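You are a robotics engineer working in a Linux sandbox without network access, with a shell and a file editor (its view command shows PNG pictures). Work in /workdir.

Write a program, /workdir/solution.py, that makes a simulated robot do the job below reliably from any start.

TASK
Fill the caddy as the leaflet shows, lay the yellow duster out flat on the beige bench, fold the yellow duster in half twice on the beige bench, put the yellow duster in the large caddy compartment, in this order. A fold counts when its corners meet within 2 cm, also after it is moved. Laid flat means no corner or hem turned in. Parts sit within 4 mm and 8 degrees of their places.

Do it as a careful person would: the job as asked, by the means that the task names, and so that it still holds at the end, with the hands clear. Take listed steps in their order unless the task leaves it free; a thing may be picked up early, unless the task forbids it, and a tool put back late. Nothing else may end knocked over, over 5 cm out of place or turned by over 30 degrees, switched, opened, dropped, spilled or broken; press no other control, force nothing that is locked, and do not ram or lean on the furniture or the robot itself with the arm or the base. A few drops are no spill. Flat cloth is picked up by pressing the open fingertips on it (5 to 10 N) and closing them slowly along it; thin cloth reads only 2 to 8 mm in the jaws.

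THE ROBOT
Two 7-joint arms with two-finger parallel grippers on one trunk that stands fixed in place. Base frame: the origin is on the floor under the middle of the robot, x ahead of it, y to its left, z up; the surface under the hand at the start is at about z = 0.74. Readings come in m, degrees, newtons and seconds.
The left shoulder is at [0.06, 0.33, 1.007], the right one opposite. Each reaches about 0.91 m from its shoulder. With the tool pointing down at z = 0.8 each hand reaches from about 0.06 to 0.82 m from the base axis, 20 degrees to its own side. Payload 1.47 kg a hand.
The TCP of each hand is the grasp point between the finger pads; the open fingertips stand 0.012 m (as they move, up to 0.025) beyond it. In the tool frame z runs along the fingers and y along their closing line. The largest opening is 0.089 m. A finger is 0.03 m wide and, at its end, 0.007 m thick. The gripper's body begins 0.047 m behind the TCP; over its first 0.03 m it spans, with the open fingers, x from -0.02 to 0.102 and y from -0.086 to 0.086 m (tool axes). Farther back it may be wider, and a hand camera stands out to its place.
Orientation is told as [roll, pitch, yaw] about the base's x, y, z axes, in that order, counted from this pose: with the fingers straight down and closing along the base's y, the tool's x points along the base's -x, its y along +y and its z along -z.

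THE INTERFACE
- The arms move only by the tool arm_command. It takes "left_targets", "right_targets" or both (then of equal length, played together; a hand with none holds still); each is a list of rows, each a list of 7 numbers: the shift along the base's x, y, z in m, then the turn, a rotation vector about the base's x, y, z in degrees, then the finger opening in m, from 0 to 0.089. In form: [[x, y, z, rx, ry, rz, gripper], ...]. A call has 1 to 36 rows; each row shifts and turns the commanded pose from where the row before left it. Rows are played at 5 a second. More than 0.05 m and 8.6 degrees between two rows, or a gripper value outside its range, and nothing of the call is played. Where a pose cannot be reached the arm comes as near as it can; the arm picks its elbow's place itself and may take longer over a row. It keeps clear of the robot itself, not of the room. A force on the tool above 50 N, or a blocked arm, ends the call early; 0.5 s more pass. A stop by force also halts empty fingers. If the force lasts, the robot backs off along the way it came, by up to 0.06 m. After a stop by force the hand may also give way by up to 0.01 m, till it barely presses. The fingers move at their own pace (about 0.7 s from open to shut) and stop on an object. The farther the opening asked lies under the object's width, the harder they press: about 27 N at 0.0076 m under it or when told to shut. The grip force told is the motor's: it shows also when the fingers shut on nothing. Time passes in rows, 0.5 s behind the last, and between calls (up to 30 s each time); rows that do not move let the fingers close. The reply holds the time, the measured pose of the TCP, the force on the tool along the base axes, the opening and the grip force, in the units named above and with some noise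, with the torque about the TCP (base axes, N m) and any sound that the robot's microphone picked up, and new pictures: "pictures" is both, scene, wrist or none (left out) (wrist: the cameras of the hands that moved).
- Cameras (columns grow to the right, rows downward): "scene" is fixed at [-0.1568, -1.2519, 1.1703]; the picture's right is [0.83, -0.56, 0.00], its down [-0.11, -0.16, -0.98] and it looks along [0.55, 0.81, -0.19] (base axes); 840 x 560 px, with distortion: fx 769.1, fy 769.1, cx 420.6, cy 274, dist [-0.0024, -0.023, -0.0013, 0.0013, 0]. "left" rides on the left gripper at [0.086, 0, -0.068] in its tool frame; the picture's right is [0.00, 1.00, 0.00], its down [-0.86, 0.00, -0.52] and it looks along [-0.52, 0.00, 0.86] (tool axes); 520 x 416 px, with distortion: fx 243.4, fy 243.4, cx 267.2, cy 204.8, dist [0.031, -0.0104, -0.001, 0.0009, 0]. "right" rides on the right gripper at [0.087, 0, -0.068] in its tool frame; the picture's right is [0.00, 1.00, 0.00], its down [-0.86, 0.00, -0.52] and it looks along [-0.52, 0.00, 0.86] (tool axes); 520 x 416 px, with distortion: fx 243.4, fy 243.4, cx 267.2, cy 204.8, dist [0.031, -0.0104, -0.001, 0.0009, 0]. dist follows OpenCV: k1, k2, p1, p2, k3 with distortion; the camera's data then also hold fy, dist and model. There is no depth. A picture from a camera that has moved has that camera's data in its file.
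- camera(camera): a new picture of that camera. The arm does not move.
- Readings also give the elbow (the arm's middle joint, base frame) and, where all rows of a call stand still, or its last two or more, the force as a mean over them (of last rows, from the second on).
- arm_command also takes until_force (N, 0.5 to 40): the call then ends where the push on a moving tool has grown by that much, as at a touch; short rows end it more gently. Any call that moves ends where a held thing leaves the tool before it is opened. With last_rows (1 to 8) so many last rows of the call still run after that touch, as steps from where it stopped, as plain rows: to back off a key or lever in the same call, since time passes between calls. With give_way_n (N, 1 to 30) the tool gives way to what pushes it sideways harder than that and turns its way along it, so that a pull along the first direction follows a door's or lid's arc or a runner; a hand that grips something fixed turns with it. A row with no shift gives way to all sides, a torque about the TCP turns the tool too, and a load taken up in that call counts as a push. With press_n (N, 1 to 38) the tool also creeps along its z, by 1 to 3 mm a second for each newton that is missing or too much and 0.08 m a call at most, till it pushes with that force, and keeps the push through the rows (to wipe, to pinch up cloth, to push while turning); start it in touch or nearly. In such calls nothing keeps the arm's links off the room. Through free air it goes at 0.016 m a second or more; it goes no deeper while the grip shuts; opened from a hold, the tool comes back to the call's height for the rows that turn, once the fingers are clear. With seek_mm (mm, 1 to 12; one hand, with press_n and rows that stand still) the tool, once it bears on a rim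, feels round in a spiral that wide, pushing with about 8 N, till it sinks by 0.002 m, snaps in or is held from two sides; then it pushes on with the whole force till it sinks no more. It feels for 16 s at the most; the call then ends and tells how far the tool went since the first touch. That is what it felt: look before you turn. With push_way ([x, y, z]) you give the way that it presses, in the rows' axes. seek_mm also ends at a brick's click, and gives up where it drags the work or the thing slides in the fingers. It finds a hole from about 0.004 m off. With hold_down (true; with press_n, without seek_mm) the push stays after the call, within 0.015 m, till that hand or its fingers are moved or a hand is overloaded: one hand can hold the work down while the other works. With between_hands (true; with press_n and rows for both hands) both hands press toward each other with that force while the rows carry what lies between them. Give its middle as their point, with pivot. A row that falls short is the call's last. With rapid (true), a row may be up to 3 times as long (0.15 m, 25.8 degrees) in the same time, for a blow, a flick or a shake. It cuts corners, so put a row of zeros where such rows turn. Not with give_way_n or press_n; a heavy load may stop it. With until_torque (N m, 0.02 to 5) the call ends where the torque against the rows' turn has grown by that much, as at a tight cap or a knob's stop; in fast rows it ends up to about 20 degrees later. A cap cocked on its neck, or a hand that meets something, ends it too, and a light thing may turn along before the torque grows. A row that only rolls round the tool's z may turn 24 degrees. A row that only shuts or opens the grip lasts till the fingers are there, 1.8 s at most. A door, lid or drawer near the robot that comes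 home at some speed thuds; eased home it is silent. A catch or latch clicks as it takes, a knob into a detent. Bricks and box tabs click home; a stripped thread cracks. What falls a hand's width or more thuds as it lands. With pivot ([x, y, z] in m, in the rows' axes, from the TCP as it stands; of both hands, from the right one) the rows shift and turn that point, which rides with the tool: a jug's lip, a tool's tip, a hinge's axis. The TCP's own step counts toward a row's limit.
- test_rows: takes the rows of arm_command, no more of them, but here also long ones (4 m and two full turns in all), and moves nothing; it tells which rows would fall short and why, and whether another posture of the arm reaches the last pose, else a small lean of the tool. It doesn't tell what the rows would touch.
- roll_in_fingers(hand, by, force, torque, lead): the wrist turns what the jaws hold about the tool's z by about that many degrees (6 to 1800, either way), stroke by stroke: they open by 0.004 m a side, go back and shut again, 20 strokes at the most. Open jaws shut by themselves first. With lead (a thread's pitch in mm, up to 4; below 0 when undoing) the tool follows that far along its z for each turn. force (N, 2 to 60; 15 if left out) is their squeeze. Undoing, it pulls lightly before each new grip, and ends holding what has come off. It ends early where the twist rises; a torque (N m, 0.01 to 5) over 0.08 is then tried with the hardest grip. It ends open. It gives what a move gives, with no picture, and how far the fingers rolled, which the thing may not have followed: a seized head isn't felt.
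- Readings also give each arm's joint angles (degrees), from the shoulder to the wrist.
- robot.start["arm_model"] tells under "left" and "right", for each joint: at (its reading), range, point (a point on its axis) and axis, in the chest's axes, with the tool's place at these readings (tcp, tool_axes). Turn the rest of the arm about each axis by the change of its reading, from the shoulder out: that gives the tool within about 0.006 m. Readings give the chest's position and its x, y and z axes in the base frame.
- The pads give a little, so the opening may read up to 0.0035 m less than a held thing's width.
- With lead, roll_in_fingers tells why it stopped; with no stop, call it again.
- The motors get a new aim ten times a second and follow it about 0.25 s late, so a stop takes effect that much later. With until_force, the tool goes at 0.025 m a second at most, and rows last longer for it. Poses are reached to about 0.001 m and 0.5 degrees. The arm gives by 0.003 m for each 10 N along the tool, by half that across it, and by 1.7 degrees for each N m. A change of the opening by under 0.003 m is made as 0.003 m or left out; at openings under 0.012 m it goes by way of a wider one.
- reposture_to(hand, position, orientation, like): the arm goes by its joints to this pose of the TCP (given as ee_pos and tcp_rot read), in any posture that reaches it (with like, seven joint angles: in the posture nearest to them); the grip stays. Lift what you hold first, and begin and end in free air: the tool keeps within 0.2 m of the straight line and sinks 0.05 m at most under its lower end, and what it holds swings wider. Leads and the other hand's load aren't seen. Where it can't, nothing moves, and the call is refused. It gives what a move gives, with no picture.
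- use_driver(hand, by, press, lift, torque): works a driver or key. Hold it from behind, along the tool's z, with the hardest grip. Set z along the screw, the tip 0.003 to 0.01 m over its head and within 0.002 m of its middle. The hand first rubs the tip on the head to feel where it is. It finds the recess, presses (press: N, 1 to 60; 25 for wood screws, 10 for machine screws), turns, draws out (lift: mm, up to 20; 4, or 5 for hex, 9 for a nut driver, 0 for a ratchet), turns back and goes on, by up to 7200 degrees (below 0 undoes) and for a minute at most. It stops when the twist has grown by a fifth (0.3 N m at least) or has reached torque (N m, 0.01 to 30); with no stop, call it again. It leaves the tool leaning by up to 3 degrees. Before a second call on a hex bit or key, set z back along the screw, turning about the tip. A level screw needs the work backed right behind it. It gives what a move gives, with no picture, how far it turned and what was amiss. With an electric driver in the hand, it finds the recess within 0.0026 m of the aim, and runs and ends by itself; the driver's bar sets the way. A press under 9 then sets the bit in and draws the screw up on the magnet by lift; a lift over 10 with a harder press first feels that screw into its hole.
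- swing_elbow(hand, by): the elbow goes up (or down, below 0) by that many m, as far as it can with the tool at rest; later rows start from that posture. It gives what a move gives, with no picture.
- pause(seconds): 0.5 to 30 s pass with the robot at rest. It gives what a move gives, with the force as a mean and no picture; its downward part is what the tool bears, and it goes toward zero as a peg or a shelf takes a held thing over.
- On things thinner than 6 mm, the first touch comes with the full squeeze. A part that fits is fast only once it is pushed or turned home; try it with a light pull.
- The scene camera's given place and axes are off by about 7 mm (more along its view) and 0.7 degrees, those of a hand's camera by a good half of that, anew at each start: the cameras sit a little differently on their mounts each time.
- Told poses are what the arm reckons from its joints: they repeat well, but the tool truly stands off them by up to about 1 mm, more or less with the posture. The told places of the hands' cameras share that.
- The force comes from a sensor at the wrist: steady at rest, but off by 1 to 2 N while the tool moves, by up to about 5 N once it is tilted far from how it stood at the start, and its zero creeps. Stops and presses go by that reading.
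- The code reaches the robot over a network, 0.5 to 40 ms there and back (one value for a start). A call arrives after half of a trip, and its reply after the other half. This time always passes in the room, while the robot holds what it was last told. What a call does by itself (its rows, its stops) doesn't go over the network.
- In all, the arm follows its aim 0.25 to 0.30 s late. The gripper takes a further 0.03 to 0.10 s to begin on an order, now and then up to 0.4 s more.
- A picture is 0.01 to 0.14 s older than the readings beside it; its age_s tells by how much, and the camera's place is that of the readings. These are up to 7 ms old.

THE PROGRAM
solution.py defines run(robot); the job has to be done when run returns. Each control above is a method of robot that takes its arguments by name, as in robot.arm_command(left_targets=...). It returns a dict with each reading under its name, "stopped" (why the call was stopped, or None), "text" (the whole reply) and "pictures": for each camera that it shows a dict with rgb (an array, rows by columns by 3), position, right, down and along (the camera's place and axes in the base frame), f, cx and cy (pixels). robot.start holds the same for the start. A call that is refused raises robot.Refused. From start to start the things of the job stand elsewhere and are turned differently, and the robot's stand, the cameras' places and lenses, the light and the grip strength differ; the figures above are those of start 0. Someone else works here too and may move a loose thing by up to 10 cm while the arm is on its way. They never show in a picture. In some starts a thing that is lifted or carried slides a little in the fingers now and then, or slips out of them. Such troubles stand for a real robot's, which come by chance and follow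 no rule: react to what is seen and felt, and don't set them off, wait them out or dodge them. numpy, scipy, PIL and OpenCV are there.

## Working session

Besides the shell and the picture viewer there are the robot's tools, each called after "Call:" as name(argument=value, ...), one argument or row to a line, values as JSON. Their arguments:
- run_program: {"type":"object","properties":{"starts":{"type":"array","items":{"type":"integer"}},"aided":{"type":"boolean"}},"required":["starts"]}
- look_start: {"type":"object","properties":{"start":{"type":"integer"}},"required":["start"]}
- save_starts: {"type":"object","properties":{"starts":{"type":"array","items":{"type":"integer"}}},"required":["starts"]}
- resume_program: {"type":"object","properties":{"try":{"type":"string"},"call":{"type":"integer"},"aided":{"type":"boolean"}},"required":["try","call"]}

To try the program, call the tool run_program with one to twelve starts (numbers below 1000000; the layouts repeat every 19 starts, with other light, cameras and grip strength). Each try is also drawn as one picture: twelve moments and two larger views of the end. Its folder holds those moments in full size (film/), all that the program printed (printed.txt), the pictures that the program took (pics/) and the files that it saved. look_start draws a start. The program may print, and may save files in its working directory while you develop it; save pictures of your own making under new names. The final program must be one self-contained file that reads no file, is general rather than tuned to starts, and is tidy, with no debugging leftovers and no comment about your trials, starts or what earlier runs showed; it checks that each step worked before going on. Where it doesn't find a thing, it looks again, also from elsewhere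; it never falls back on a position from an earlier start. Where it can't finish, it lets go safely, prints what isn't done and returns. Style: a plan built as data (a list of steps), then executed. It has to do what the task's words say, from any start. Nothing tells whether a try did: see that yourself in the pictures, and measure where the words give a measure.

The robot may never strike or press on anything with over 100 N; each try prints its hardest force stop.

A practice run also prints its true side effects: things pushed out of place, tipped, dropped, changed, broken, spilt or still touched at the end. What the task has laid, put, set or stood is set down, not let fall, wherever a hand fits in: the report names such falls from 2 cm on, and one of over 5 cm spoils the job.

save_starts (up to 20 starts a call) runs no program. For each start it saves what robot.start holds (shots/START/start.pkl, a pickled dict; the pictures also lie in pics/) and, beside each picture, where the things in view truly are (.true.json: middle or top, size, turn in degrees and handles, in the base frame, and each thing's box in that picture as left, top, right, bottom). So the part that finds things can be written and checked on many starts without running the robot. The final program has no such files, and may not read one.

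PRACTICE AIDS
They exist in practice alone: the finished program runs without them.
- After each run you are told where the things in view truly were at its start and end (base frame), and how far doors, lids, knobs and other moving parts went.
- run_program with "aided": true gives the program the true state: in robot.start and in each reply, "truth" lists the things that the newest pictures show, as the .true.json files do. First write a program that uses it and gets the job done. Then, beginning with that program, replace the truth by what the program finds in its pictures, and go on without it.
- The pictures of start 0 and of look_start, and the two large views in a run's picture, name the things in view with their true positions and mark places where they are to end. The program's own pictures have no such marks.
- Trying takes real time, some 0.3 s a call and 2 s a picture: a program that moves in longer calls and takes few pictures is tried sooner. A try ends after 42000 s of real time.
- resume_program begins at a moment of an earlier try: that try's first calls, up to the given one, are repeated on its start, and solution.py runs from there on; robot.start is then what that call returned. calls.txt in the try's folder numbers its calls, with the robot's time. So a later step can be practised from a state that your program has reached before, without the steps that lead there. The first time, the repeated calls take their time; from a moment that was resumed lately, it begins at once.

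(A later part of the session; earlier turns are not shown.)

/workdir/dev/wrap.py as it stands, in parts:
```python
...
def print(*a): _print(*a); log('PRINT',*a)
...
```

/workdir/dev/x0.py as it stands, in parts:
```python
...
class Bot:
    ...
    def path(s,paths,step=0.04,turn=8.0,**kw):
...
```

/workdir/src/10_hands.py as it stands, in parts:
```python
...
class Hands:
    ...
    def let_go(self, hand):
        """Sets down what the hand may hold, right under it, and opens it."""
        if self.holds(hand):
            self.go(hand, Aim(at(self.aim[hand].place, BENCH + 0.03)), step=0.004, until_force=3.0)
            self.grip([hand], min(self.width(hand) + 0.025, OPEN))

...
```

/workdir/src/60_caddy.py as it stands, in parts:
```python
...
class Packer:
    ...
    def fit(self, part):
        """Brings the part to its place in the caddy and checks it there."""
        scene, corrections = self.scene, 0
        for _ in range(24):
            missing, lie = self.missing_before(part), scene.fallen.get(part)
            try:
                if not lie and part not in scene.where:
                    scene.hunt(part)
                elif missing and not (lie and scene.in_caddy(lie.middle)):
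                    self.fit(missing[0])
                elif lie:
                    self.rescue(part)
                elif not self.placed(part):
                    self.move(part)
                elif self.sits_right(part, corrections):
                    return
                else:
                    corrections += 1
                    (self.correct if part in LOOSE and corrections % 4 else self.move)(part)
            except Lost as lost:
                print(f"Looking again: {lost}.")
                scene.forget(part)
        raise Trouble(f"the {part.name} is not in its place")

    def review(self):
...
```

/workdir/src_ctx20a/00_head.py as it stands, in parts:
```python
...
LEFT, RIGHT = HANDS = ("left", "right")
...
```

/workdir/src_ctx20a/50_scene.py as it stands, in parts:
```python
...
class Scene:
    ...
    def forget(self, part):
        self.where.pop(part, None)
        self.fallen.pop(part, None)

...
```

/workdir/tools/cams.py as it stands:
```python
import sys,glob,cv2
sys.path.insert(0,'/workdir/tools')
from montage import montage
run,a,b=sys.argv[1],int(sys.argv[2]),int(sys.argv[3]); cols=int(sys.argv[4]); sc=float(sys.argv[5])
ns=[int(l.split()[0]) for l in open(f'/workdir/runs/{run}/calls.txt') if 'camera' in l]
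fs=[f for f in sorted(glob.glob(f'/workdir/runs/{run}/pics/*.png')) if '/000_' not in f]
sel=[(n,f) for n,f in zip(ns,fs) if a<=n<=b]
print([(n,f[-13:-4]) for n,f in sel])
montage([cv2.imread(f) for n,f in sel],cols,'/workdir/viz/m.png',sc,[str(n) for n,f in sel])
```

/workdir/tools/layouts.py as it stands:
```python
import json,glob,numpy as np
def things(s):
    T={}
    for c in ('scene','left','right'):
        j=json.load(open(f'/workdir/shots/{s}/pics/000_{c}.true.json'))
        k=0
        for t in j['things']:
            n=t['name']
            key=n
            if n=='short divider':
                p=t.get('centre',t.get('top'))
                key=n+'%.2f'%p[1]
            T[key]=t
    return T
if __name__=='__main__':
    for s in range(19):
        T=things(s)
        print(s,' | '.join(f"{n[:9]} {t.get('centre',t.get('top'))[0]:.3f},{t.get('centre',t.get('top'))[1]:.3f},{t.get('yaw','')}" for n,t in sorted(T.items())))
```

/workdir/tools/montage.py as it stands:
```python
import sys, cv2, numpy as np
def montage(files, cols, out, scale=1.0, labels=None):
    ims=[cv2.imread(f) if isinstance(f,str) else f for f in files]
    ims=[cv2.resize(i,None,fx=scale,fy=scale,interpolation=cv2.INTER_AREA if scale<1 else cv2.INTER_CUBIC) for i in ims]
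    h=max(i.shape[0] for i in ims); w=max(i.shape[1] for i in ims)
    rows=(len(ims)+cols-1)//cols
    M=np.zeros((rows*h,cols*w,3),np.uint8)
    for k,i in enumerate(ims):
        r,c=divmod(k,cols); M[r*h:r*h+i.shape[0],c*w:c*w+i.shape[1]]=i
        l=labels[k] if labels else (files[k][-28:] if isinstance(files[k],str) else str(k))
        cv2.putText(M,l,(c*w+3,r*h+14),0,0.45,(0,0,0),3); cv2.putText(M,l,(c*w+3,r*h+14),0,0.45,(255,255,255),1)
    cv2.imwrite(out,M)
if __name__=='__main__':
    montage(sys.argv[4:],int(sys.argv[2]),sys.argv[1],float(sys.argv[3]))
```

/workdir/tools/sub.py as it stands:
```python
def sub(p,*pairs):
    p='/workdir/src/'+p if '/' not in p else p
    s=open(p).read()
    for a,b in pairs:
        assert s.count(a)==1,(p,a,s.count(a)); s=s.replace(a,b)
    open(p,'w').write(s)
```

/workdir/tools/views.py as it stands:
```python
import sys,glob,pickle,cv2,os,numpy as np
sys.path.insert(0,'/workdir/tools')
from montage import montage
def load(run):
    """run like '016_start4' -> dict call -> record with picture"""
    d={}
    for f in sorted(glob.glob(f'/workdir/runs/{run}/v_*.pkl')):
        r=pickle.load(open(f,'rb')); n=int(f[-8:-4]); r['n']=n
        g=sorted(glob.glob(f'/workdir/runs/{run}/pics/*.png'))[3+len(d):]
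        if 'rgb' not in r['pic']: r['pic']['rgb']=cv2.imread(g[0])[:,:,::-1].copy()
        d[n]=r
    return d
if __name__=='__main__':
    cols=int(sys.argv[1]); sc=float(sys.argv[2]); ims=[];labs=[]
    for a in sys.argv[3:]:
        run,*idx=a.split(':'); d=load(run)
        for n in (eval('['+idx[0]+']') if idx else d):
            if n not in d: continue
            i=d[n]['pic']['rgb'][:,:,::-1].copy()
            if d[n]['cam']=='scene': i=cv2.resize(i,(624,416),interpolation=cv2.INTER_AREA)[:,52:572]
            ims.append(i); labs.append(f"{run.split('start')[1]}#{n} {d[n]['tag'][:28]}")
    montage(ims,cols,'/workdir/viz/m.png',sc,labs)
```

```bash
cd /workdir && python - <<'E'
import sys; sys.path.insert(0,'tools')
from sub import sub
sub('60_caddy.py',('''                print(f"Looking again: {lost}.")
                scene.forget(part)
''','''                print(f"Looking again: {lost}.")
                self.hands.let_go(LEFT)
                scene.forget(part)
'''))
E
cat src/80_duster.py
```

```text
# ---------------------------------------------------------------- handling the duster

HEM_PINCH, FOLD_PINCH = 0.04, 0.05
HANGING = 0.273
FULL_SIDE, HALF_SIDE = (0.292, 0.32), (0.132, 0.164)
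OVERHANG, TURNING_ROOM = 0.025, 0.04
FOLD_HOLD, STOW_HOLD = Pose(0, 0.016, 0), Pose(0, 0.03, 0)
COMPARTMENT = Pose(0, 0.054, 0)

# Ways to lay hanging cloth, as (x, height): first from the bench's edge, then from where the hands end.
LAY_OPEN = ((0.08, 0.298), (-0.03, 0.29), (-0.03, 0.2), (0.1, 0.17)), ((-0.09, 0.08), (0.0, 0.005))
LAY_HALVED = ((0.06, 0.16), (-0.025, 0.155), (-0.025, 0.1), (0.06, 0.085)), ((-0.06, 0.055), (0.0, 0.005))
BRUSH_HEM = (), ((0.0, 0.006), (0.07, 0.006), (0.06, 0.06))


def swing(start, end, count=6):
    """Stages from one to the other, rising first; a pair of hands turns about its middle."""
    stages, middles = [], [np.mean([pinch.point for pinch in ends.values()], 0) for ends in (start, end)]
    for share in np.linspace(0, 1, count + 1)[1:]:
        late = share ** 1.5
        middle = middles[0] + (middles[1] - middles[0]) * vec(late, late, share ** 0.7)
        stages.append({})
        for hand in start:
            before, after = start[hand].point - middles[0], end[hand].point - middles[1]
            arm = heading(bearing(before) + late * wrap(bearing(after) - bearing(before)))
            stages[-1][hand] = Pinch(middle + arm * (norm(before) + late * (norm(after) - norm(before))),
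                                     start[hand].yaw + late * (end[hand].yaw - start[hand].yaw))
    return stages


def standby(pinches):
    """The stage from which the hands go down to the pinches: high above them and well apart."""
    middle = np.mean([pinch.point for pinch in pinches.values()], 0)
    return {hand: pinch.moved(level(pinch.point - middle) * max(0.12 - norm(pinch.point - middle), 0) + UP * 0.19)
            for hand, pinch in pinches.items()}


def edgewise(side, x, height, tilt, opening=0.0):
    """The left hand's aim with the nearer pad's front edge at x of the side's frame and the fingers tilted along x."""
    ahead = heading(side.yaw)
    lean = turn(-left_of(ahead) * tilt)
    axes = lean @ tool(side.yaw + 90)
    middle = side.world((x, 0, BENCH + height)) + lean @ ahead * max(opening, 0.004) / 2
    return Aim(middle - axes[:, 2] * tip_length(opening), axes, opening)


def scooping(side, over):
    """Aims that bring one finger under a side that overhangs the bench so far, and those that shut the other on it."""
    way = [(-0.012, 0.09, 30), (-0.008, 0.003, 30), (0.011, -0.028, 30), (over - 0.006, -0.012, 33),
           (over - 0.004, 0.004, 38), (over + 0.002, 0.009, 40)]
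    return ([edgewise(side, *stage, OPEN) for stage in way],
            [edgewise(side, over + 0.002, 0.01, 40, opening)
             for opening in (0.07, 0.055, 0.04, 0.028, 0.016, 0.006, 0, 0, 0)])


class Folder:
    """Spreads, folds and stows the duster."""

    def __init__(self, hands, scene):
        self.hands = hands
        self.scene = scene
        self.centre = self.sheet = None
        self.rounds = 0

    def see(self):
        """Finds the duster's outline, from above and from three sides."""
        hands, spot = self.hands, self.work_spot()
        hands.rise_and_open(LEFT)
        hands.park(RIGHT)
        places = [spot, spot - vec(0, 0.25, 0), at(self.scene.caddy.then(COMPARTMENT).centre, BENCH), spot]
        for centre in places if self.centre is None else [self.centre, *places]:
            for _ in range(2):
                views = [hands.look_from(LEFT, *self.viewpoint(centre, 180, 0))]
                sheet = Sheet(views, centre)
                if sheet.area < 0.004:
                    break
                centre = at(sheet.centre, BENCH)
                views += [hands.look_from(LEFT, *self.viewpoint(centre, yaw, 32)) for yaw in (90, 215, 335)]
                sheet = Sheet(views, centre)
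                if sheet.area >= 0.004 and sheet.whole:
                    log('SEE',round(sheet.area/0.09,3),round(sheet.stray,4),np.round(sheet.sides*1000),'curl',round(max(map(sheet.curled,DIAGONALS))*1e3),'blunt',round(max(map(sheet.blunt,DIAGONALS))*1000,1),'ruf',round(sheet.ruffled()*1e6),tcloth()); log('CURL',[round(sheet.curled(d)*1e3) for d in DIAGONALS],tcurl())  #DEV
                    self.sheet, self.centre = sheet, centre
                    return sheet
        raise Trouble("the duster was not found")

    def viewpoint(self, target, yaw, slant):
        """The reachable pose nearest to one that looks at the target along that heading and slant."""
        options = []
        for change, less, nearer in product((0, 20, -20), (0, 8, 16, 24), (0, 0.05, 0.1, 0.15, 0.25)):
            eye = target + 0.4 * UP - heading(yaw + change) * (0.4 * math.tan(math.radians(slant - less)) - 0.06)
            axes = tool(yaw + change, min(max(CAMERA_TILT - slant + less, 0), 40))
            place = eye - axes @ CAMERA_IN_TOOL + nearer * level(SHOULDER[LEFT] - eye)
            options.append((abs(change) / 40 + less / 8 + nearer / 0.04, place, axes))
        for _, place, axes in sorted(options, key=lambda option: option[0]):
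            if self.hands.posture(LEFT, place, axes) is not None:
                return place, axes
        raise Trouble("the duster lies out of sight")

    def fingertips(self, hand, pinch, opening=0.0, most=32):
        """The aim that puts the fingertips there, leaning no more than reach needs; or None."""
        out = at(pinch.point - SHOULDER[hand], 0.0)
        for lean in range(0, most + 1, 4):
            axes = leaning(pinch.yaw, left_of(level(out)) * lean * (1 if norm(out) < 0.3 else -1))
            place = pinch.point - axes[:, 2] * tip_length(opening) + UP * abs(axes[2, 1]) * (opening / 2 + 0.004)
            if self.hands.posture(hand, place, axes, opening) is not None:
                return Aim(place, axes)
        return None

    def aims(self, stages, opening=0.0, most=32):
        """Each hand's aims through the stages; None if any of them is out of reach or too near to something."""
        paths, obstacles = {hand: [] for hand in stages[0]}, self.scene.obstacles()
        body = np.concatenate([box(*block) for block in gripper_blocks(opening)])
        for stage in stages:
            for hand, pinch in stage.items():
                aim = self.fingertips(hand, pinch, opening, most)
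                if aim is None or gripper_gaps(aim.place, aim.axes, opening, obstacles).min() < 0.008:
                    return None
                paths[hand].append(aim)
            for one, other in permutations([path[-1] for path in paths.values()], 2):
                if gripper_gaps(one.place, one.axes, opening, body @ other.axes.T + other.place).min() < 0.004:
                    return None
        return paths

    def laying(self, end, way):
        """The stages of a way that draws hanging cloth over the bench's edge, which combs it straight, to its end."""
        edge = self.scene.edge - next(iter(end.values())).point[0]
        return [{hand: pinch.moved(vec(start + x, 0, height)) for hand, pinch in end.items()}
                for start, curve in zip((edge, 0.0), way) for x, height in curve]

    def can_pinch(self, pinches, opening):
        return self.aims([pinches], opening, 0) and self.aims([standby(pinches)])

    def pinch(self, pinches, opening):
        """Takes the duster at those places; tells whether each hand holds it."""
        hands = self.hands
        low = {hand: Aim(pinch.point + UP * (0.0045 + tip_length(opening)), tool(pinch.yaw))
               for hand, pinch in pinches.items()}
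        for hand, (high,) in self.aims([standby(pinches)]).items():
            hands.rise(hand)
            hands.travel(hand, high.place, high.axes)
        if not self.unmoved(LEFT if LEFT in pinches else RIGHT):
            return False
        down = {hand: [Aim(aim.place + UP * 0.07, aim.axes, opening), aim] for hand, aim in low.items()}
        if hands.move(down, step=0.03):
            hands.move({hand: [Aim()] * 6 + [Aim(opening=0.0)] * 3 for hand in pinches}, press_n=7)
        log('PINCH',[hands.width(h) for h in pinches],[np.round((hands.place(h)-low[h].place)*1000,1) for h in pinches])  #DEV
        if not self.holds(pinches):
            self.release(pinches, opening)
        return self.holds(pinches)

    def unmoved(self, hand):
        """Whether the duster lies as last seen. The right camera, whose mount is not learnt, gets more leeway."""
        return self.sheet.still_in(self.hands.look(hand), 9 if hand == LEFT else 18)

    def holds(self, hands):
        return all(0.0012 < self.hands.width(hand) < 0.018 and self.hands.aim[hand].opening == 0 for hand in hands)

    def release(self, hands, opening):
        self.hands.move({hand: [Aim(opening=opening)] * 3 + [Aim(self.hands.aim[hand].place + UP * 0.06)]
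                         for hand in hands}, step=0.03)

    def set_down(self):
        """Lays the duster on the work spot if a hand still holds it, and frees both hands."""
        hands, spot = self.hands, self.work_spot()
        holder = next((hand for hand in HANDS if self.holds([hand])), None)
        log('SETDOWN',holder,tcloth())  #DEV
        for hand in HANDS:
            if hand != holder:
                hands.grip([hand], HEM_PINCH)
                hands.park(hand)
        if holder:
            yaw = hands.arm[holder].outward(spot) + 180
            high, *down = (self.fingertips(holder, Pinch(spot + vec(x, 0, height), yaw))
                           for x, height in ((-0.1, 0.36), (-0.1, 0.26), (0.06, 0.02)))
            hands.rise(holder, high.place[2])
            hands.travel(holder, high.place, high.axes)
            hands.go(holder, *down, step=0.025)
            self.release([holder], 0.06)
            self.centre = spot

    def fetch(self, attempt):
        """Takes the duster with one hand from wherever it lies and sets it down on the work spot."""
        for point, hand, yaw in product(self.sheet.innermost()[:150], HANDS, np.arange(0, 360, 45) + 100 * attempt):
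            pinches = {hand: Pinch(at(point, BENCH + 0.006), yaw)}
            if self.can_pinch(pinches, FOLD_PINCH):
                log('FETCH',pinches)  #DEV
                self.hands.park(RIGHT if hand == LEFT else LEFT)
                self.pinch(pinches, FOLD_PINCH)
                return self.set_down()
        raise Trouble("the duster cannot be reached")

    def stretch(self):
        """Moves the hands apart until the cloth between them is taut; tells how far apart they are then."""
        hands = self.hands
        left, right = (hands.aim[hand].place for hand in HANDS)
        way = level(left - right)
        more = way * (0.36 - norm(left - right)) / 2
        hands.move({LEFT: [Aim(left + more)], RIGHT: [Aim(right - more)]}, step=0.002, until_force=2.5)
        hands.move({hand: [Aim(hands.aim[hand].place - side * 0.002 * way)] for hand, side in zip(HANDS, (1, -1))})
        log('STRETCH',round(norm(hands.place(LEFT) - hands.place(RIGHT)),4))  #DEV
        return norm(hands.aim[LEFT].place - hands.aim[RIGHT].place)

    def spreading(self, spot, yaws, apart, way=LAY_OPEN):
        """The stages of a way that leaves the duster on the spot, held by its far hem with the hands so far apart."""
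        return self.laying({hand: Pinch(spot + vec(HANGING - SIDE / 2, side * apart / 2, 0), yaws[hand])
                            for hand, side in zip(HANDS, (1, -1))}, way)

    def work_spot(self):
        """The middle of a free square of bench on which both hands can spread the duster."""
        obstacles, yaws = self.scene.obstacles(), {LEFT: -90, RIGHT: 90}
        for back, aside in sorted(product((0, 0.04, 0.08), np.arange(0, 0.3, 0.02)), key=sum):
            spot = vec(max(self.scene.edge + 0.19, 0.5) + back, -aside, BENCH)
            if (np.abs(obstacles - spot)[:, :2].max(1).min() > SIDE / 2 + 0.04
                    and self.aims(self.spreading(spot, yaws, SIDE))
                    and self.aims(self.spreading(spot, yaws, SIDE, BRUSH_HEM), 0.06)):
                return spot
        raise Trouble("there is no room to spread the duster")

    def ways_to_open(self, spot, inward):
        """Yields pinches on the outline, best first, with the hands' yaws once aloft and their aims on the way up."""
        for ends in self.sheet.pairs(inward)[:400]:
            for pair, flips in product((ends, ends[::-1]), product((0, 180), repeat=2)):
                axis, apart = bearing(pair[0].point - pair[1].point), norm(pair[0].point - pair[1].point)
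                pinches = {hand: Pinch(one.point, one.yaw + flip) for hand, one, flip in zip(HANDS, pair, flips)}
                yaws = {hand: pinches[hand].yaw + wrap(90 - axis) + wrap(axis + facing - one.yaw)
                        for hand, one, facing in zip(HANDS, pair, (180, 0))}
                if abs(wrap(90 - axis)) < 110 and self.can_pinch(pinches, HEM_PINCH):
                    lift = self.aims(swing(pinches, self.spreading(spot, yaws, apart)[0]))
                    if lift and all(self.aims(self.spreading(spot, yaws, span)) for span in (apart, SIDE)):
                        log('PAIR',inward,round(apart,3),round(axis),flips,tnear(pair[0].point),tnear(pair[1].point))  #DEV
                        yield pinches, yaws, lift

    def open_out(self, attempt):
        """Takes the duster by two places near its outline, stretches it in the air and lays it down again.

        Where it lies double, every other pinch is set farther in, so as to take the upper layer alone."""
        hands, share = self.hands, self.sheet.area / SIDE ** 2
        doubled = share < 0.7 and attempt % 2 == 0 and (attempt > 0 or self.rounds > 1)
        inward = 0.034 if doubled else 0.016 + 0.002 * (attempt % 3)
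        spot = self.work_spot() - AHEAD * 0.05 * (share < 0.3)
        pinches, yaws, lift = next(self.ways_to_open(spot, inward), (None,) * 3)
        if pinches is None:
            return self.fetch(attempt)
        if not self.pinch(pinches, HEM_PINCH):
            return None
        self.centre = spot
        if hands.move(lift) and self.holds(HANDS):
            apart = self.stretch()
            lay, brush = (self.aims(self.spreading(spot, yaws, apart, way), opening)
                          for way, opening in ((LAY_OPEN, 0.0), (BRUSH_HEM, 0.06)))
            if lay and hands.move({hand: lay[hand][1:] for hand in HANDS}, step=0.02):
                hands.grip(HANDS, 0.06)
                return hands.move(brush, step=0.012) if brush else self.release(HANDS, 0.06)
        return self.set_down()

    def lies_flat(self, leeway):
        """Whether the duster is a smooth, full square. The corner that will end on top must lie the flattest."""
        sheet, side = self.sheet, (SIDE - 0.0045 * leeway, FULL_SIDE[1])
        return (sheet.measures(side, side, 0.008 * leeway) and sheet.curled(FAR_RIGHT) < 0.008 * leeway
                and all(sheet.blunt(way) < 0.009 * leeway and sheet.curled(way) < 0.015 * leeway for way in DIAGONALS)
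                and sheet.ruffled() < 100e-6 * leeway)

    def spread(self):
        """Lays the duster out flat on the work spot."""
        self.rounds += 1
        if self.rounds > 1:
            self.set_down()
        for attempt in range(24):
            sheet = self.see()
            if self.lies_flat(np.clip(0.8 + 0.05 * attempt, 1, 1.5)) and norm(sheet.centre - self.work_spot()) < 0.06:
                return
            self.open_out(attempt)
        raise Trouble("the duster does not lie flat")

    def ways_to_halve(self):
        """Yields pinches at both ends of the duster's middle line, and the hands' aims from there on."""
        side, width = self.sheet.side_facing(heading(90))
        places, y = [side.world((x, 0, BENCH)) for x in (0.019, width - 0.019)], self.work_spot()[1]
        for most, ahead, flips in product((0, 8, 16, 24), (0, 0.04, 0.08, 0.12), product((0, 180), repeat=2)):
            middle = vec(self.scene.edge + 0.245 + ahead, y, BENCH)
            pinches, end = {}, {}
            for hand, place, sign, flip in zip(HANDS, places, (1, -1), flips):
                yaw = flip - 90 * sign
                pinches[hand] = Pinch(place, yaw + wrap(side.yaw + 90))
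                end[hand] = Pinch(middle + vec(0, sign * (width / 2 - 0.019), 0), yaw)
            lay = self.laying(end, LAY_HALVED)
            paths = self.can_pinch(pinches, FOLD_PINCH) and self.aims(swing(pinches, lay[0], 4) + lay[1:], 0.0, most)
            if paths:
                log('HALVE',most,ahead,flips,pinches,end)  #DEV
                yield pinches, paths, middle - vec(SIDE / 4, 0, 0)

    def check_fold(self, length, *corners):
        """Raises unless the duster is a clean rectangle that long, sharp and smooth at its loose corners."""
        sheet = self.sheet
        if not (sheet.measures(length, HALF_SIDE, 0.015)
                and all(sheet.blunt(way) < 0.009 and sheet.ruffled(way, 0.07) < 200e-6 for way in corners)):
            raise Trouble("the duster's corners do not meet")

    def halve(self):
        """Lifts the flat duster by its middle line, so that the halves hang together, and lays it down."""
        pinches, paths, centre = next(self.ways_to_halve(), (None,) * 3)
        if pinches is None or not self.pinch(pinches, FOLD_PINCH):
            raise Trouble("the duster could not be taken by its middle")
        if not (self.hands.move(paths, step=0.017) and self.holds(HANDS)):
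            raise Trouble("the duster was lost while it was folded")
        self.release(HANDS, 0.02)
        self.centre = centre
        self.see()
        peek(self.hands,'halved')  #DEV
        self.check_fold(FULL_SIDE, NEAR_LEFT, NEAR_RIGHT)

    def reaches(self, aims, hand=LEFT):
        return all(self.hands.posture(hand, aim.place, aim.axes, aim.opening) is not None for aim in aims)

    def carrying(self, side, way, most):
        """Aims for a held side along a way of (x, height, tilt), tilted so much more at most for reach; or None."""
        options = [[edgewise(side, x, height, tilt + more) for more in range(0, most, 3)] for x, height, tilt in way]
        aims = [next((aim for aim in tilted if self.reaches([aim])), None) for tilted in options]
        return aims if all(aims) else None

    def turning_over(self, side, over, length):
        """Aims that carry a held side over in a low arc, in which the cloth's own curve keeps its corners up."""
        end = length - over - 0.01
        way = [(over + 0.01, 0.028, 28), (over + 0.03, 0.048, 12), (over + 0.06, 0.06, 0), (end - 0.11, 0.055, 0),
               (end - 0.03, 0.04, 0), (end - 0.008, 0.027, 0), (end, 0.014, 0)]
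        return self.carrying(side.then(Pose(0, 0, 0.6)), way, 25)

    def hover(self, hand, aim):
        """Brings the open hand to the aim; tells whether the duster still lies as seen."""
        hands = self.hands
        if hand == RIGHT:
            hands.park(LEFT)
        hands.rise(hand, aim.place[2])
        hands.travel(hand, aim.place, aim.axes)
        hands.grip([hand], OPEN, 2)
        return self.unmoved(hand)

    def way_to_slide(self, start, goal):
        """The hand that drags the duster from one pose to another, the left if it can, its aim above, and its path."""
        twist, options = wrap(goal.yaw - start.yaw), []
        turned = goal.centre + vec(TURNING_ROOM * abs(twist) / 90, 0, 0)
        way = [(start.centre + share * (turned - start.centre), share) for share in np.linspace(0, 1, 7)]
        for hand, yaw in product(HANDS, (90, -90, 0, 180)):
            path = [Aim(at(place, BENCH + 0.004 + tip_length(OPEN)), tool(start.yaw + yaw + share * twist), OPEN)
                    for place, share in way + [(goal.centre, 1.0)]]
            above = replace(path[0], place=path[0].place + UP * 0.14)
            if self.reaches([above, *path], hand):
                postures = [self.hands.posture(hand, aim.place, aim.axes) for aim in path]
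                if np.abs(np.diff(postures, axis=0)).max() < 90:
                    options.append((hand == RIGHT, np.abs(postures)[:, 6].max() + 50 * (yaw % 180 == 0),
                                    hand, above, path))
        if not options:
            raise Trouble("the duster cannot be reached to slide it")
        return min(options, key=lambda option: option[:2])[2:]

    def slide(self, start, goal):
        """Presses the open fingertips on the duster at one pose and drags it to another; tells whether it did."""
        hands, (hand, above, path) = self.hands, self.way_to_slide(start, goal)
        log('SLIDE',hand,start,goal,yaw_and_lean(above.axes)[0])  #DEV
        if not self.hover(hand, above):
            return False
        hands.go(hand, Aim(path[0].place + UP * 0.005), step=0.03)
        for _ in range(4):
            hands.move({hand: [Aim()] * 8}, press_n=3)
            if hands.force(hand)[2] > 2:
                break
        for aim in path:
            aim.place[2] = hands.aim[hand].place[2]
        hands.go(hand, *path[1:], step=0.008, spin=5, press_n=3)
        hands.shift(hand, UP * 0.08)
        self.centre = at(goal.centre, BENCH)
        return True

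    def bring_to_edge(self, way, y, length):
        """Slides the duster, that long, until its side that faces that way overhangs the bench; gives that side."""
        for _ in range(6):
            side, span = self.sheet.side_facing(way)
            log('SIDE',side,round(span,4),round(self.scene.edge-side.x,4))  #DEV
            if span < length - 0.008:
                side = side.then(Pose(span - length, 0, 0))
            elif abs(self.scene.edge - side.x - OVERHANG) < 0.004 and abs(side.yaw) < 3 and abs(side.y - y) < 0.02:
                return side
            middle, area = Pose(length / 2, 0, 0), self.sheet.area
            if self.slide(side.then(middle), Pose(self.scene.edge - OVERHANG, y, 0).then(middle)):
                way = heading(180)
            if abs(self.see().area / area - 1) > 0.15:
                break
        raise Trouble("the duster did not slide to the bench's edge")

    def station(self, length, hold):
        """The y at which the duster, that long, can be turned, taken at the bench's edge and carried over."""
        obstacles = cKDTree(self.scene.obstacles()[:, :2])
        for y in np.arange(0.02, -0.2, -0.02):
            side = Pose(self.scene.edge - OVERHANG, y, 0)
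            held, middles = side.then(hold), side.world(box(length / 2 + vec(0, TURNING_ROOM), [0], [0]))
            if (obstacles.query(middles[:, :2])[0].min() > math.hypot(length, SIDE / 2) / 2 + 0.02
                    and self.reaches(scooping(held, OVERHANG)[0]) and self.turning_over(held, OVERHANG, length)):
                return y
        raise Trouble("the bench's edge cannot be reached")

    def take_side(self, way, hold, least):
        """Grips the side that faces that way through all its layers, at least that thick, so far off its middle.

        Gives the pose of the place held, its overhang and the duster's length from there."""
        hands, (_, length) = self.hands, self.sheet.side_facing(way)
        y = self.station(length, hold)
        for _ in range(3):
            side = self.bring_to_edge(way, y, length)
            peek(self.hands,'edge')  #DEV
            way, held, over = heading(180), side.then(hold), self.scene.edge - side.x
            scoop, shut = scooping(held, over)
            if self.hover(LEFT, scoop[0]):
                hands.go(LEFT, *scoop[1:3], step=0.02)
                if norm(hands.place(LEFT) - scoop[2].place) < 0.008 and hands.go(LEFT, *scoop[3:], *shut, step=0.008):
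                    log('TAKE',hands.width(LEFT),hands.squeeze(LEFT))  #DEV
                    if least < hands.width(LEFT) < least + 0.004:
                        return held, over, length
                    hands.go(LEFT, *shut[4::-1], scoop[-1])
                hands.shift(LEFT, vec(-0.03, 0, 0.06), step=0.01)
            self.see()
        raise Trouble("the duster's side could not be gripped")

    def let_fall_flat(self):
        """Opens a little and draws the fingers up, so that the side held upright falls flat."""
        self.hands.grip([LEFT], 0.021)
        self.hands.shift(LEFT, UP * 0.05, step=0.01)

    def gape(self, way):
        """How high the upper layers stand at the corner that way, by two low looks across the duster."""
        over, views = at(self.sheet.corner(way), BENCH + 0.06), []
        paths = self.aims([{LEFT: Pinch(over - way * back, bearing(way))} for back in (0.115, 0.026)], OPEN)
        for aim in paths[LEFT] if paths else ():
            self.hands.come_down_to(LEFT, aim.place, aim.axes)
            views.append(self.hands.look(LEFT))
        log('GAPE',len(views),round(self.sheet.curled(way, views)*1000,1),tcloth())  #DEV
        return self.sheet.curled(way, views)

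    def quarter(self):
        """Takes one end of the once folded duster and lays it on the other."""
        held, over, length = self.take_side(heading(270), FOLD_HOLD, 0.0022)
        aims = self.turning_over(held, over, length)
        if not (aims and self.hands.go(LEFT, *aims, step=0.015) and self.holds([LEFT])):
            raise Trouble("the duster was lost while it was folded")
        self.let_fall_flat()
        self.centre = held.world((0.75 * length, 0, BENCH))
        self.see()
        log('QUARTER',held.sees(self.sheet.side_facing(heading(180))[0]),round(length,4)); peek(self.hands,'quartered')  #DEV
        self.check_fold(HALF_SIDE, FAR_LEFT)
        if self.gape(FAR_LEFT) > 0.017 + 0.001 * self.rounds:
            raise Trouble("the duster's upper corners stand up")

    def stowing(self, over, length):
        """Aims that lower the hanging duster at the compartment's far wall and lay it toward the near one."""
        side, hang = self.scene.caddy.then(COMPARTMENT).then(Pose(-length / 2, STOW_HOLD.y, 0)), length - over
        way = [(0.0, hang + 0.185), (length - 0.04, hang + 0.075), (length - 0.02, hang + 0.04),
               (length + 0.018, hang + 0.014)]
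        way += [(length + 0.008 - (hang + 0.002) * math.sin(angle), 0.021 + (hang - 0.021) * math.cos(angle))
                for angle in np.radians((8, 25, 45, 65, 90))]
        aims = self.carrying(side, [(x, height, 10) for x, height in way], 45)
        if aims is None:
            raise Trouble("the large compartment cannot be reached")
        return aims

    def sight_caddy(self):
        """Finds the caddy anew, past the duster that hangs from the hand."""
        self.hands.wait([LEFT], 1)
        view = self.hands.look(LEFT)
        hidden = ndimage.maximum_filter(yellowness(view, self.scene.bench(0.015)), 7) > 0.35
        if not self.scene.find_caddy([view.without(pixels=hidden)]):
            self.set_down()
            self.scene.look_for_caddy()
            raise Trouble("the caddy is not where it was")

    def stow(self):
        """Takes the folded duster by its four loose hems and lays it in the large compartment."""
        hands = self.hands
        held, over, length = self.take_side(heading(90), STOW_HOLD, 0.0036)
        lift = [edgewise(held, over + x, height, tilt)
                for x, height, tilt in ((0.01, 0.05, 35), (0.05, 0.12, 20), (0.09, 0.3, 10))]
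        above = self.stowing(over, length)[0]
        if not (hands.go(LEFT, *lift, step=0.025) and hands.travel(LEFT, above.place, above.axes)):
            raise Trouble("the duster was lost on its way to the caddy")
        self.sight_caddy()
        log('CADDY',self.scene.caddy,tpose('caddy'),hands.width(LEFT))  #DEV
        aims = self.stowing(over, length)
        if not (self.holds([LEFT]) and hands.go(LEFT, *aims[1:3], step=0.02) and hands.go(LEFT, *aims[3:], step=0.012)):
            raise Trouble("the duster could not be lowered into the caddy")
        self.let_fall_flat()
        self.check_stowed()

    def check_stowed(self):
        """Raises unless the duster lies on the large compartment's floor, with its corners still together."""
        hands, scene = self.hands, self.scene
        self.centre = at(scene.caddy.then(COMPARTMENT).centre, BENCH)
        views = [hands.look_from(LEFT, *self.viewpoint(self.centre, yaw, 8)) for yaw in (180, 90, 250)]
        scene.find_caddy(views)
        sheet = self.sheet = Sheet(scene.uncovered(views), self.centre, CADDY_FLOOR + 0.006)
        peek(hands,'stowed'); log('STOWED',round(sheet.area/0.09,3),round(sheet.stray,4),np.round(sheet.sides*1000),'ruf',round(sheet.ruffled()*1e6),np.round(scene.caddy.then(COMPARTMENT).local(sheet.corners)[:,:2]*1000).tolist(),tcloth())  #DEV
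        if sheet.area < 0.004 or np.abs(scene.caddy.then(COMPARTMENT).local(sheet.corners)[:, :2]).max() > 0.105:
            raise Trouble("the duster is not in the large compartment")
        self.check_fold(HALF_SIDE, NEAR_LEFT)
```

```bash
cd /workdir && sed -n 318,350p runs/105_start582/calls.txt | tr '\n' ';'; echo; ls runs | grep 582; for d in $(ls -d runs/*582); do echo $d; grep -h "PEEK\|HALVE\|PINCH\|SEE\|CURL" $d/log.txt 2>/dev/null | cut -c1-220 | head -12; head -c 600 $d/printed.txt; done; cat src/70_sheet.py
```

```text
318 470.4 s arm_command;319 473.9 s reposture_to;320 476.1 s reposture_to;321 476.8 s arm_command;322 476.9 s camera;323 480.3 s reposture_to;324 481.0 s arm_command;325 481.0 s camera;326 484.6 s reposture_to;327 485.4 s arm_command;328 485.4 s camera;329 490.6 s reposture_to;330 491.3 s arm_command;331 491.4 s camera;332 497.8 s reposture_to;333 501.4 s reposture_to;334 501.5 s camera;335 503.5 s arm_command;336 510.6 s arm_command;337 518.4 s arm_command;338 520.9 s arm_command;339 523.2 s arm_command;340 524.7 s arm_command;341 526.4 s arm_command;342 528.1 s arm_command;343 531.5 s reposture_to;344 533.1 s reposture_to;345 533.9 s arm_command;346 533.9 s camera;347 537.1 s reposture_to;348 537.8 s arm_command;349 537.9 s camera;350 541.0 s reposture_to;
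105_start582
106_start582
107_start582
108_start582
109_start582
runs/105_start582
The job is done.
runs/106_start582
runs/107_start582
runs/108_start582
runs/109_start582


# ---------------------------------------------------------------- seeing the duster

SIDE = 0.3
STRIDE = 0.002
FAR_LEFT, NEAR_LEFT, NEAR_RIGHT, FAR_RIGHT = DIAGONALS = [heading(angle) for angle in range(45, 360, 90)]


def yellowness(view, bare):
    """For each pixel, from 0 on the bench to 1 on the duster; `bare` are points that mostly lie on bare bench."""
    warm, blue = view.smooth[..., :2].mean(2), view.smooth[..., 2]
    pixels = view.project(bare)
    tints = view.sample(blue / (warm + 1), pixels)[view.shows(pixels) & (view.sample(warm, pixels) > 50)]
    tints = tints[(tints > 0.55) & (tints < 1.0)]
    expected = warm * (np.median(tints) if len(tints) else 0.75)
    return np.clip((expected - blue) / (expected + 10) / 0.6, 0, 1)


def line_through(points):
    """The middle of the points, their line's direction from first to last, and how far they stray from it."""
    middle = points.mean(0)
    _, spreads, axes = np.linalg.svd(points - middle, full_matrices=False)
    return middle, axes[0] * np.sign(axes[0] @ (points[-1] - points[0])), spreads[1] / math.sqrt(len(points))


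def crossing(first, second):
    (start, along, _), (other, other_along, _) = first, second
    return start + along * (left_of(other_along) @ (other - start)) / (left_of(other_along) @ along)


@dataclass
class Pinch:
    """Where a hand's fingertips are, and the tool's yaw: the pleat between them runs along it."""
    point: np.ndarray
    yaw: float

    def moved(self, offset):
        return Pinch(self.point + offset, self.yaw)


class Sheet:
    """The duster's outline, anticlockwise, with how far from flat on the bench each point of it is."""

    def __init__(self, views, centre, z=BENCH + 0.001):
        self.views, self.points = views, grid(centre, (0.32, 0.36), 0.001, z)
        self.shares = [self.yellow_in(view) for view in views]
        least, most = (np.nan_to_num(pick.reduce(self.shares)) for pick in (np.fmin, np.fmax))
        labels, _ = ndimage.label(ndimage.binary_opening(least > 0.5, iterations=2))
        sizes = np.bincount(labels.ravel(), minlength=2)[1:]
        self.area = sizes.max() * 1e-6
        if self.area < 0.004:
            return
        self.inside = ndimage.binary_fill_holes(ndimage.binary_dilation(labels == 1 + sizes.argmax(), iterations=4)
                                                & (least > 0.5))
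        self.area, self.centre = self.inside.sum() * 1e-6, self.points[self.inside].mean(0)
        self.trace()
        around = self.outline + 0.004 * self.outward
        self.whole = (np.any([view.shows(view.project(around)) for view in views], 0).all()
                      and np.isfinite(self.beside(least, [0.004])).all())
        self.raised = np.clip(self.beside(most - least, np.arange(-0.002, 0.02, 0.001)), 0, 1).sum(1) * 0.001
        self.square_up()

    def yellow_in(self, view):
        """How yellow the view shows each point of the map; not a number where it is hidden or dark."""
        pixels = view.project(self.points)
        shown = view.shows(pixels) & (view.sample(view.light, pixels) > 25)
        return np.where(shown, view.sample(yellowness(view, self.points[::10, ::10]), pixels), np.nan)

    def still_in(self, view, margin):
        """Whether the view shows the duster where it was, within so many millimetres."""
        return (self.yellow_in(view)[ndimage.binary_erosion(self.inside, iterations=margin)] < 0.3).sum() < 300

    def ruffled(self, way=AHEAD, reach=1.0):
        """The area of thin shadows, as a turned-in hem or corner throws, within reach of the corner that way."""
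        inner, depths = ndimage.binary_erosion(self.inside, iterations=9), []
        nearest = tuple(ndimage.distance_transform_edt(~ndimage.binary_erosion(self.inside, iterations=5),
                                                       return_distances=False, return_indices=True))
        for view in self.views:
            pixels = view.project(self.points + UP * 0.005)
            light = ndimage.gaussian_filter(np.log(view.sample(view.light, pixels) + 1)[nearest], 1.5)
            depths.append(np.where(view.shows(pixels), ndimage.black_tophat(light, 17), 0))
        shadows = self.points[inner & (np.median(depths, 0) > 0.05)]
        return (np.linalg.norm(shadows - self.corner(way), axis=1) < reach).sum() * 1e-6

    def curled(self, way, views=None):
        """How high the corner that way stands, by how far its tip shifts from view to view."""
        seen = zip(views, map(self.yellow_in, views)) if views else zip(self.views, self.shares)
        corner, out = self.corner(way), level(self.corner(way) - self.centre)
        near = np.linalg.norm(self.points - corner - 0.008 * out, axis=2) < 0.024
        sights = [((corner - view.eye) @ out / (view.eye - corner)[2], (self.points[near & (share > 0.5)] @ out).max())
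                  for view, share in seen if share[near].max(initial=0) > 0.5]
        slants, tips = np.reshape(sights, (-1, 2)).T
        return np.polyfit(slants, tips, 1)[0] if len(slants) and np.ptp(slants) > 0.2 else 0.0

    def blunt(self, way):
        """How far the outline stays short of the corner that way."""
        return np.linalg.norm(self.outline - self.corner(way), axis=1).min()

    def corner(self, way):
        return self.corners[np.argmax(self.corners @ way)]

    def innermost(self):
        """Points on the duster, those first that lie farthest from its outline."""
        depths = ndimage.distance_transform_edt(self.inside)[::15, ::15]
        return self.points[::15, ::15][depths > 15][np.argsort(-depths[depths > 15])]

    def trace(self):
        contours, _ = cv2.findContours(self.inside.astype(np.uint8), cv2.RETR_EXTERNAL, cv2.CHAIN_APPROX_NONE)
        cells = max(contours, key=len)[:, 0]
        ring = ndimage.gaussian_filter1d(self.points[cells[:, 1], cells[:, 0]], 1.5, axis=0, mode="wrap")
        ring = np.concatenate([ring, ring[:1]])
        run = np.concatenate([[0], np.cumsum(np.linalg.norm(np.diff(ring, axis=0), axis=1))])
        self.outline = np.column_stack([np.interp(np.arange(0, run[-1], STRIDE), run, axis) for axis in ring.T])
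        along = np.roll(self.outline, -3, 0) - np.roll(self.outline, 3, 0)
        self.outward = np.cross(along, UP) / np.maximum(np.linalg.norm(along, axis=1, keepdims=True), 1e-9)

    def beside(self, image, offsets):
        """A map's values at those distances outside each point of the outline."""
        spots = self.outline[:, None] + self.outward[:, None] * np.asarray(offsets)[:, None]
        cells = (spots - self.points[0, 0])[..., :2] / 0.001
        return ndimage.map_coordinates(image, np.moveaxis(cells, -1, 0), order=1, cval=np.nan)

    def stretch(self, start, end):
        """The indices of the outline from one to the other."""
        return np.arange(start, start + (end - start) % len(self.outline) + 1) % len(self.outline)

    def spots(self):
        """Places on the outline, each with how much it looks like a true corner."""
        ring, arm = self.outline, round(0.024 / STRIDE)
        back, ahead = (np.roll(ring, side * arm, 0) - ring for side in (1, -1))
        angles = np.degrees(np.arctan2(np.cross(ahead, back)[:, 2], (ahead * back).sum(1))) % 360
        sharp = (angles == ndimage.minimum_filter1d(angles, 2 * arm, mode="wrap")) & (angles < 135)
        spots = [(k, 0.0) for k in range(0, len(ring), arm) if 150 < angles[k] < 200]
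        for k in np.flatnonzero(sharp):
            sides = self.stretch(k - 18, k - 3), self.stretch(k + 3, k + 18)
            before, after = (line_through(ring[side]) for side in sides)
            angle = math.degrees(math.acos(np.clip(-before[1] @ after[1], -1, 1)))
            blunt = norm(crossing(before, after) - ring[k]) if 30 < angle < 150 else 0.0
            raised = float(np.nanmean(self.raised[self.stretch(k - 15, k + 15)]))
            spots.append((int(k), 1 / (1 + ((angle - 90) / 18) ** 2 + (blunt / 0.006) ** 2 + (raised / 0.005) ** 2
                                       + ((before[2] + after[2]) / 0.0015) ** 2)))
        return spots

    def hem_pinch(self, index, way, inward):
        """The pinch so far inside the outline, with its yaw along the outline: anticlockwise for a way of 1."""
        behind, here, ahead = self.outline.take([index - 6 * way, index, index + 6 * way], 0, mode="wrap")
        return Pinch(at(here + inward * way * left_of(level(ahead - behind)), BENCH), bearing(ahead - behind))

    def pairs(self, inward):
        """Pairs of pinches, those first that are likeliest to lie on one near hem; corners are left free to hang."""
        options = []
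        for (start, merit), (end, other_merit) in permutations(self.spots(), 2):
            between, (first, second) = self.stretch(start, end), self.outline[[start, end]]
            apart = norm(second - first)
            if apart < 0.315 and len(between) * STRIDE < 0.33:
                score = merit + other_merit + 0.3 * np.mean(self.raised[between] < 0.004) + apart - first[0] - second[0]
                score += 0.7 * (apart > 0.285 and min(merit, other_merit) > 0.1)
                for inset in (25, 17, 9):
                    pair = (self.hem_pinch(start + inset * (merit > 0), 1, inward),
                            self.hem_pinch(end - inset * (other_merit > 0), -1, inward))
                    if norm(pair[0].point - pair[1].point) > 0.135:
                        options.append((score + 0.004 * inset, pair))
        return [pair for _, pair in sorted(options, key=lambda option: -option[0])]

    def square_up(self):
        """Fits four straight sides: their corners and lengths, and how far the outline strays from them."""
        rough = cv2.boxPoints(cv2.minAreaRect(np.float32(self.outline[:, :2] * 1000))) / 1000
        ends = sorted(int(np.argmin(np.linalg.norm(self.outline[:, :2] - corner, axis=1))) for corner in rough)
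        sides = [self.outline[self.stretch(start, end)] for start, end in zip(ends, np.roll(ends, -1))]
        self.corners, self.stray = self.outline[ends], 1.0
        if min(map(len, sides)) >= 20:
            lines = [line_through(side[3:-3]) for side in sides]
            self.corners = np.array([crossing(lines[k - 1], lines[k]) for k in range(4)])
            strays = [np.abs((side - middle) @ left_of(along)).max() for side, (middle, along, _) in zip(sides, lines)]
            self.stray = max(*strays, *np.linalg.norm(self.corners - self.outline[ends], axis=1) / 2)
        self.sides = np.linalg.norm(np.roll(self.corners, -1, 0) - self.corners, axis=1)

    def measures(self, length, width, stray):
        """Whether the outline is a clean rectangle with sides within those bounds."""
        pairs = sorted(self.sides.reshape(2, 2).T, key=sum)
        return self.stray < stray and all(low < min(pair) and max(pair) < min(high, min(pair) + 0.02)
                                          for (low, high), pair in zip((width, length), pairs))

    def side_facing(self, way):
        """The pose of the middle of the side that faces that way, with x across the duster, and the span across."""
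        middles = (self.corners + np.roll(self.corners, -1, 0)) / 2
        spans = np.roll(middles, 2, 0) - middles
        k = np.argmin([level(span) @ way for span in spans])
        return Pose(*middles[k, :2], bearing(spans[k])), norm(spans[k])
```

```bash
cd /workdir && cat dev/e.py; sed -n 1,14p dev/wrap.py | cut -c1-250; sed -n 70,90p dev/wrap.py | cut -c1-250; for d in runs/10[6-9]_start582; do ls $d | head -8 | tr '\n' ' '; cat $d/log.txt | cut -c1-200 | head -8; done
```

```text
def run(robot):
    H=Hands(robot); S=Scene(H); F=Folder(H,S)
    H.park(RIGHT)
    S.survey(); log('MOUNT',H.mount[LEFT].tolist())
    S.where={p:q for p,q in S.where.items() if q.y>S.caddy.y-0.2}
    log('SPOT',F.work_spot())
    print(execute(make_plan(S,Packer(H,S),F)[7:],1))

import pickle as _pk, time as _tm, sys as _sys, traceback as _tb
np.set_printoptions(precision=4,suppress=True,linewidth=200)
_log=open('log.txt','w')
def log(*a): _log.write(' '.join(str(x) for x in a)+'\n'); _log.flush()
_print=print
def print(*a): _print(*a); log('PRINT',*a)
TRUTH={}
Pose.__repr__=lambda p:f"({p.x*1000:.1f},{p.y*1000:.1f},{wrap(p.yaw):.2f}"+(f",z{p.lift*1000:.0f})" if abs(p.lift)>1e-4 else ")")
def tpose(n): t=TRUTH.get(n); return Pose(*t['centre'][:2],t['yaw']+90) if t else Pose(0,0,0)
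def terr(part,pose):
    """true pose seen from the given one"""
    ns={'long divider':['long divider'],'sponge':['pink sponge'],'cream cleaner':['cream cleaner bottle'],'glass spray':['glass spray bottle']}.get(part.name,['short divider0','short divider1'])
    return min((replace(pose,lift=0).sees(tpose(n)) for n in ns),key=lambda p:norm(p.centre))
    if not ts: return
    mid=part.shape.middle; c=grip.holding(mid,H.place(LEFT),H.axes(LEFT))
    t=min(ts,key=lambda t:norm(c-t['centre'])); d=(np.array(t['centre'])-c)@H.axes(LEFT)*1000
    yaw=wrap(t['yaw']+90-bearing((H.axes(LEFT)@grip.axes.T)[:,0]))
    log('INHAND',part.name,tag,np.round(d,1),'yaw',round(yaw),'tilt',t.get('tilt'),'w',H.width(LEFT),H.squeeze(LEFT),'BIG' if norm(d)>3.5 or t.get('tilt',0)>2 else '')
def tlie(part,lie):
    ts=[TRUTH[n] for n in tnames(part) if n in TRUTH]
    if not ts: return ''
    t=min(ts,key=lambda t:norm(lie.middle-t['centre']))
    return f"at {np.round(lie.middle,3)} err {np.round((lie.middle-t['centre'])*1000,1)} tilt {math.degrees(math.acos(np.clip(lie.axes[2,2],-1,1))):.0f}/{t['tilt']}"
def tcurl():
    t=TRUTH.get('yellow duster')
    if not t: return ''
    C=np.array(t['own_corners']); return [int(C[np.argmax(C@d),2]*1000-741) for d in DIAGONALS],t['lies_open']
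calls.txt film film.png pics printed.txt solution.py calls.txt film film.png pics printed.txt solution.py calls.txt film film.png pics printed.txt solution.py calls.txt film film.png pics printed.txt solution.py cat: runs/106_start582/log.txt: No such file or directory
cat: runs/107_start582/log.txt: No such file or directory
cat: runs/108_start582/log.txt: No such file or directory
cat: runs/109_start582/log.txt: No such file or directory
```

```bash
cd /workdir && for d in runs/10[6-9]_start582; do cat $d/solution.py | head -5; cat $d/printed.txt | cut -c1-400 | head -5; wc -l < $d/calls.txt; done; python - <<'E'
import sys; sys.path.insert(0,'tools')
from lib import *
for t in layout(582%19) if callable(layout) else []:
    print(t)
E
python tools/cams.py 105_start582 320 360 4 0.9
```

```text
def run(robot):
    pass
378
def run(robot):
    pass
431
def run(robot):
    pass
355
def run(robot):
    pass
331
caddy
long divider
short divider0.43
short divider0.29
glass spray bottle
cream cleaner bottle
pink sponge
yellow duster
beige bench
large caddy compartment
[(322, '/365_left'), (325, '/368_left'), (328, '/371_left'), (331, '/374_left'), (334, '/377_left'), (346, '/391_left'), (349, '/394_left'), (352, '/397_left'), (355, '/400_left'), (358, '/403_left')]
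```

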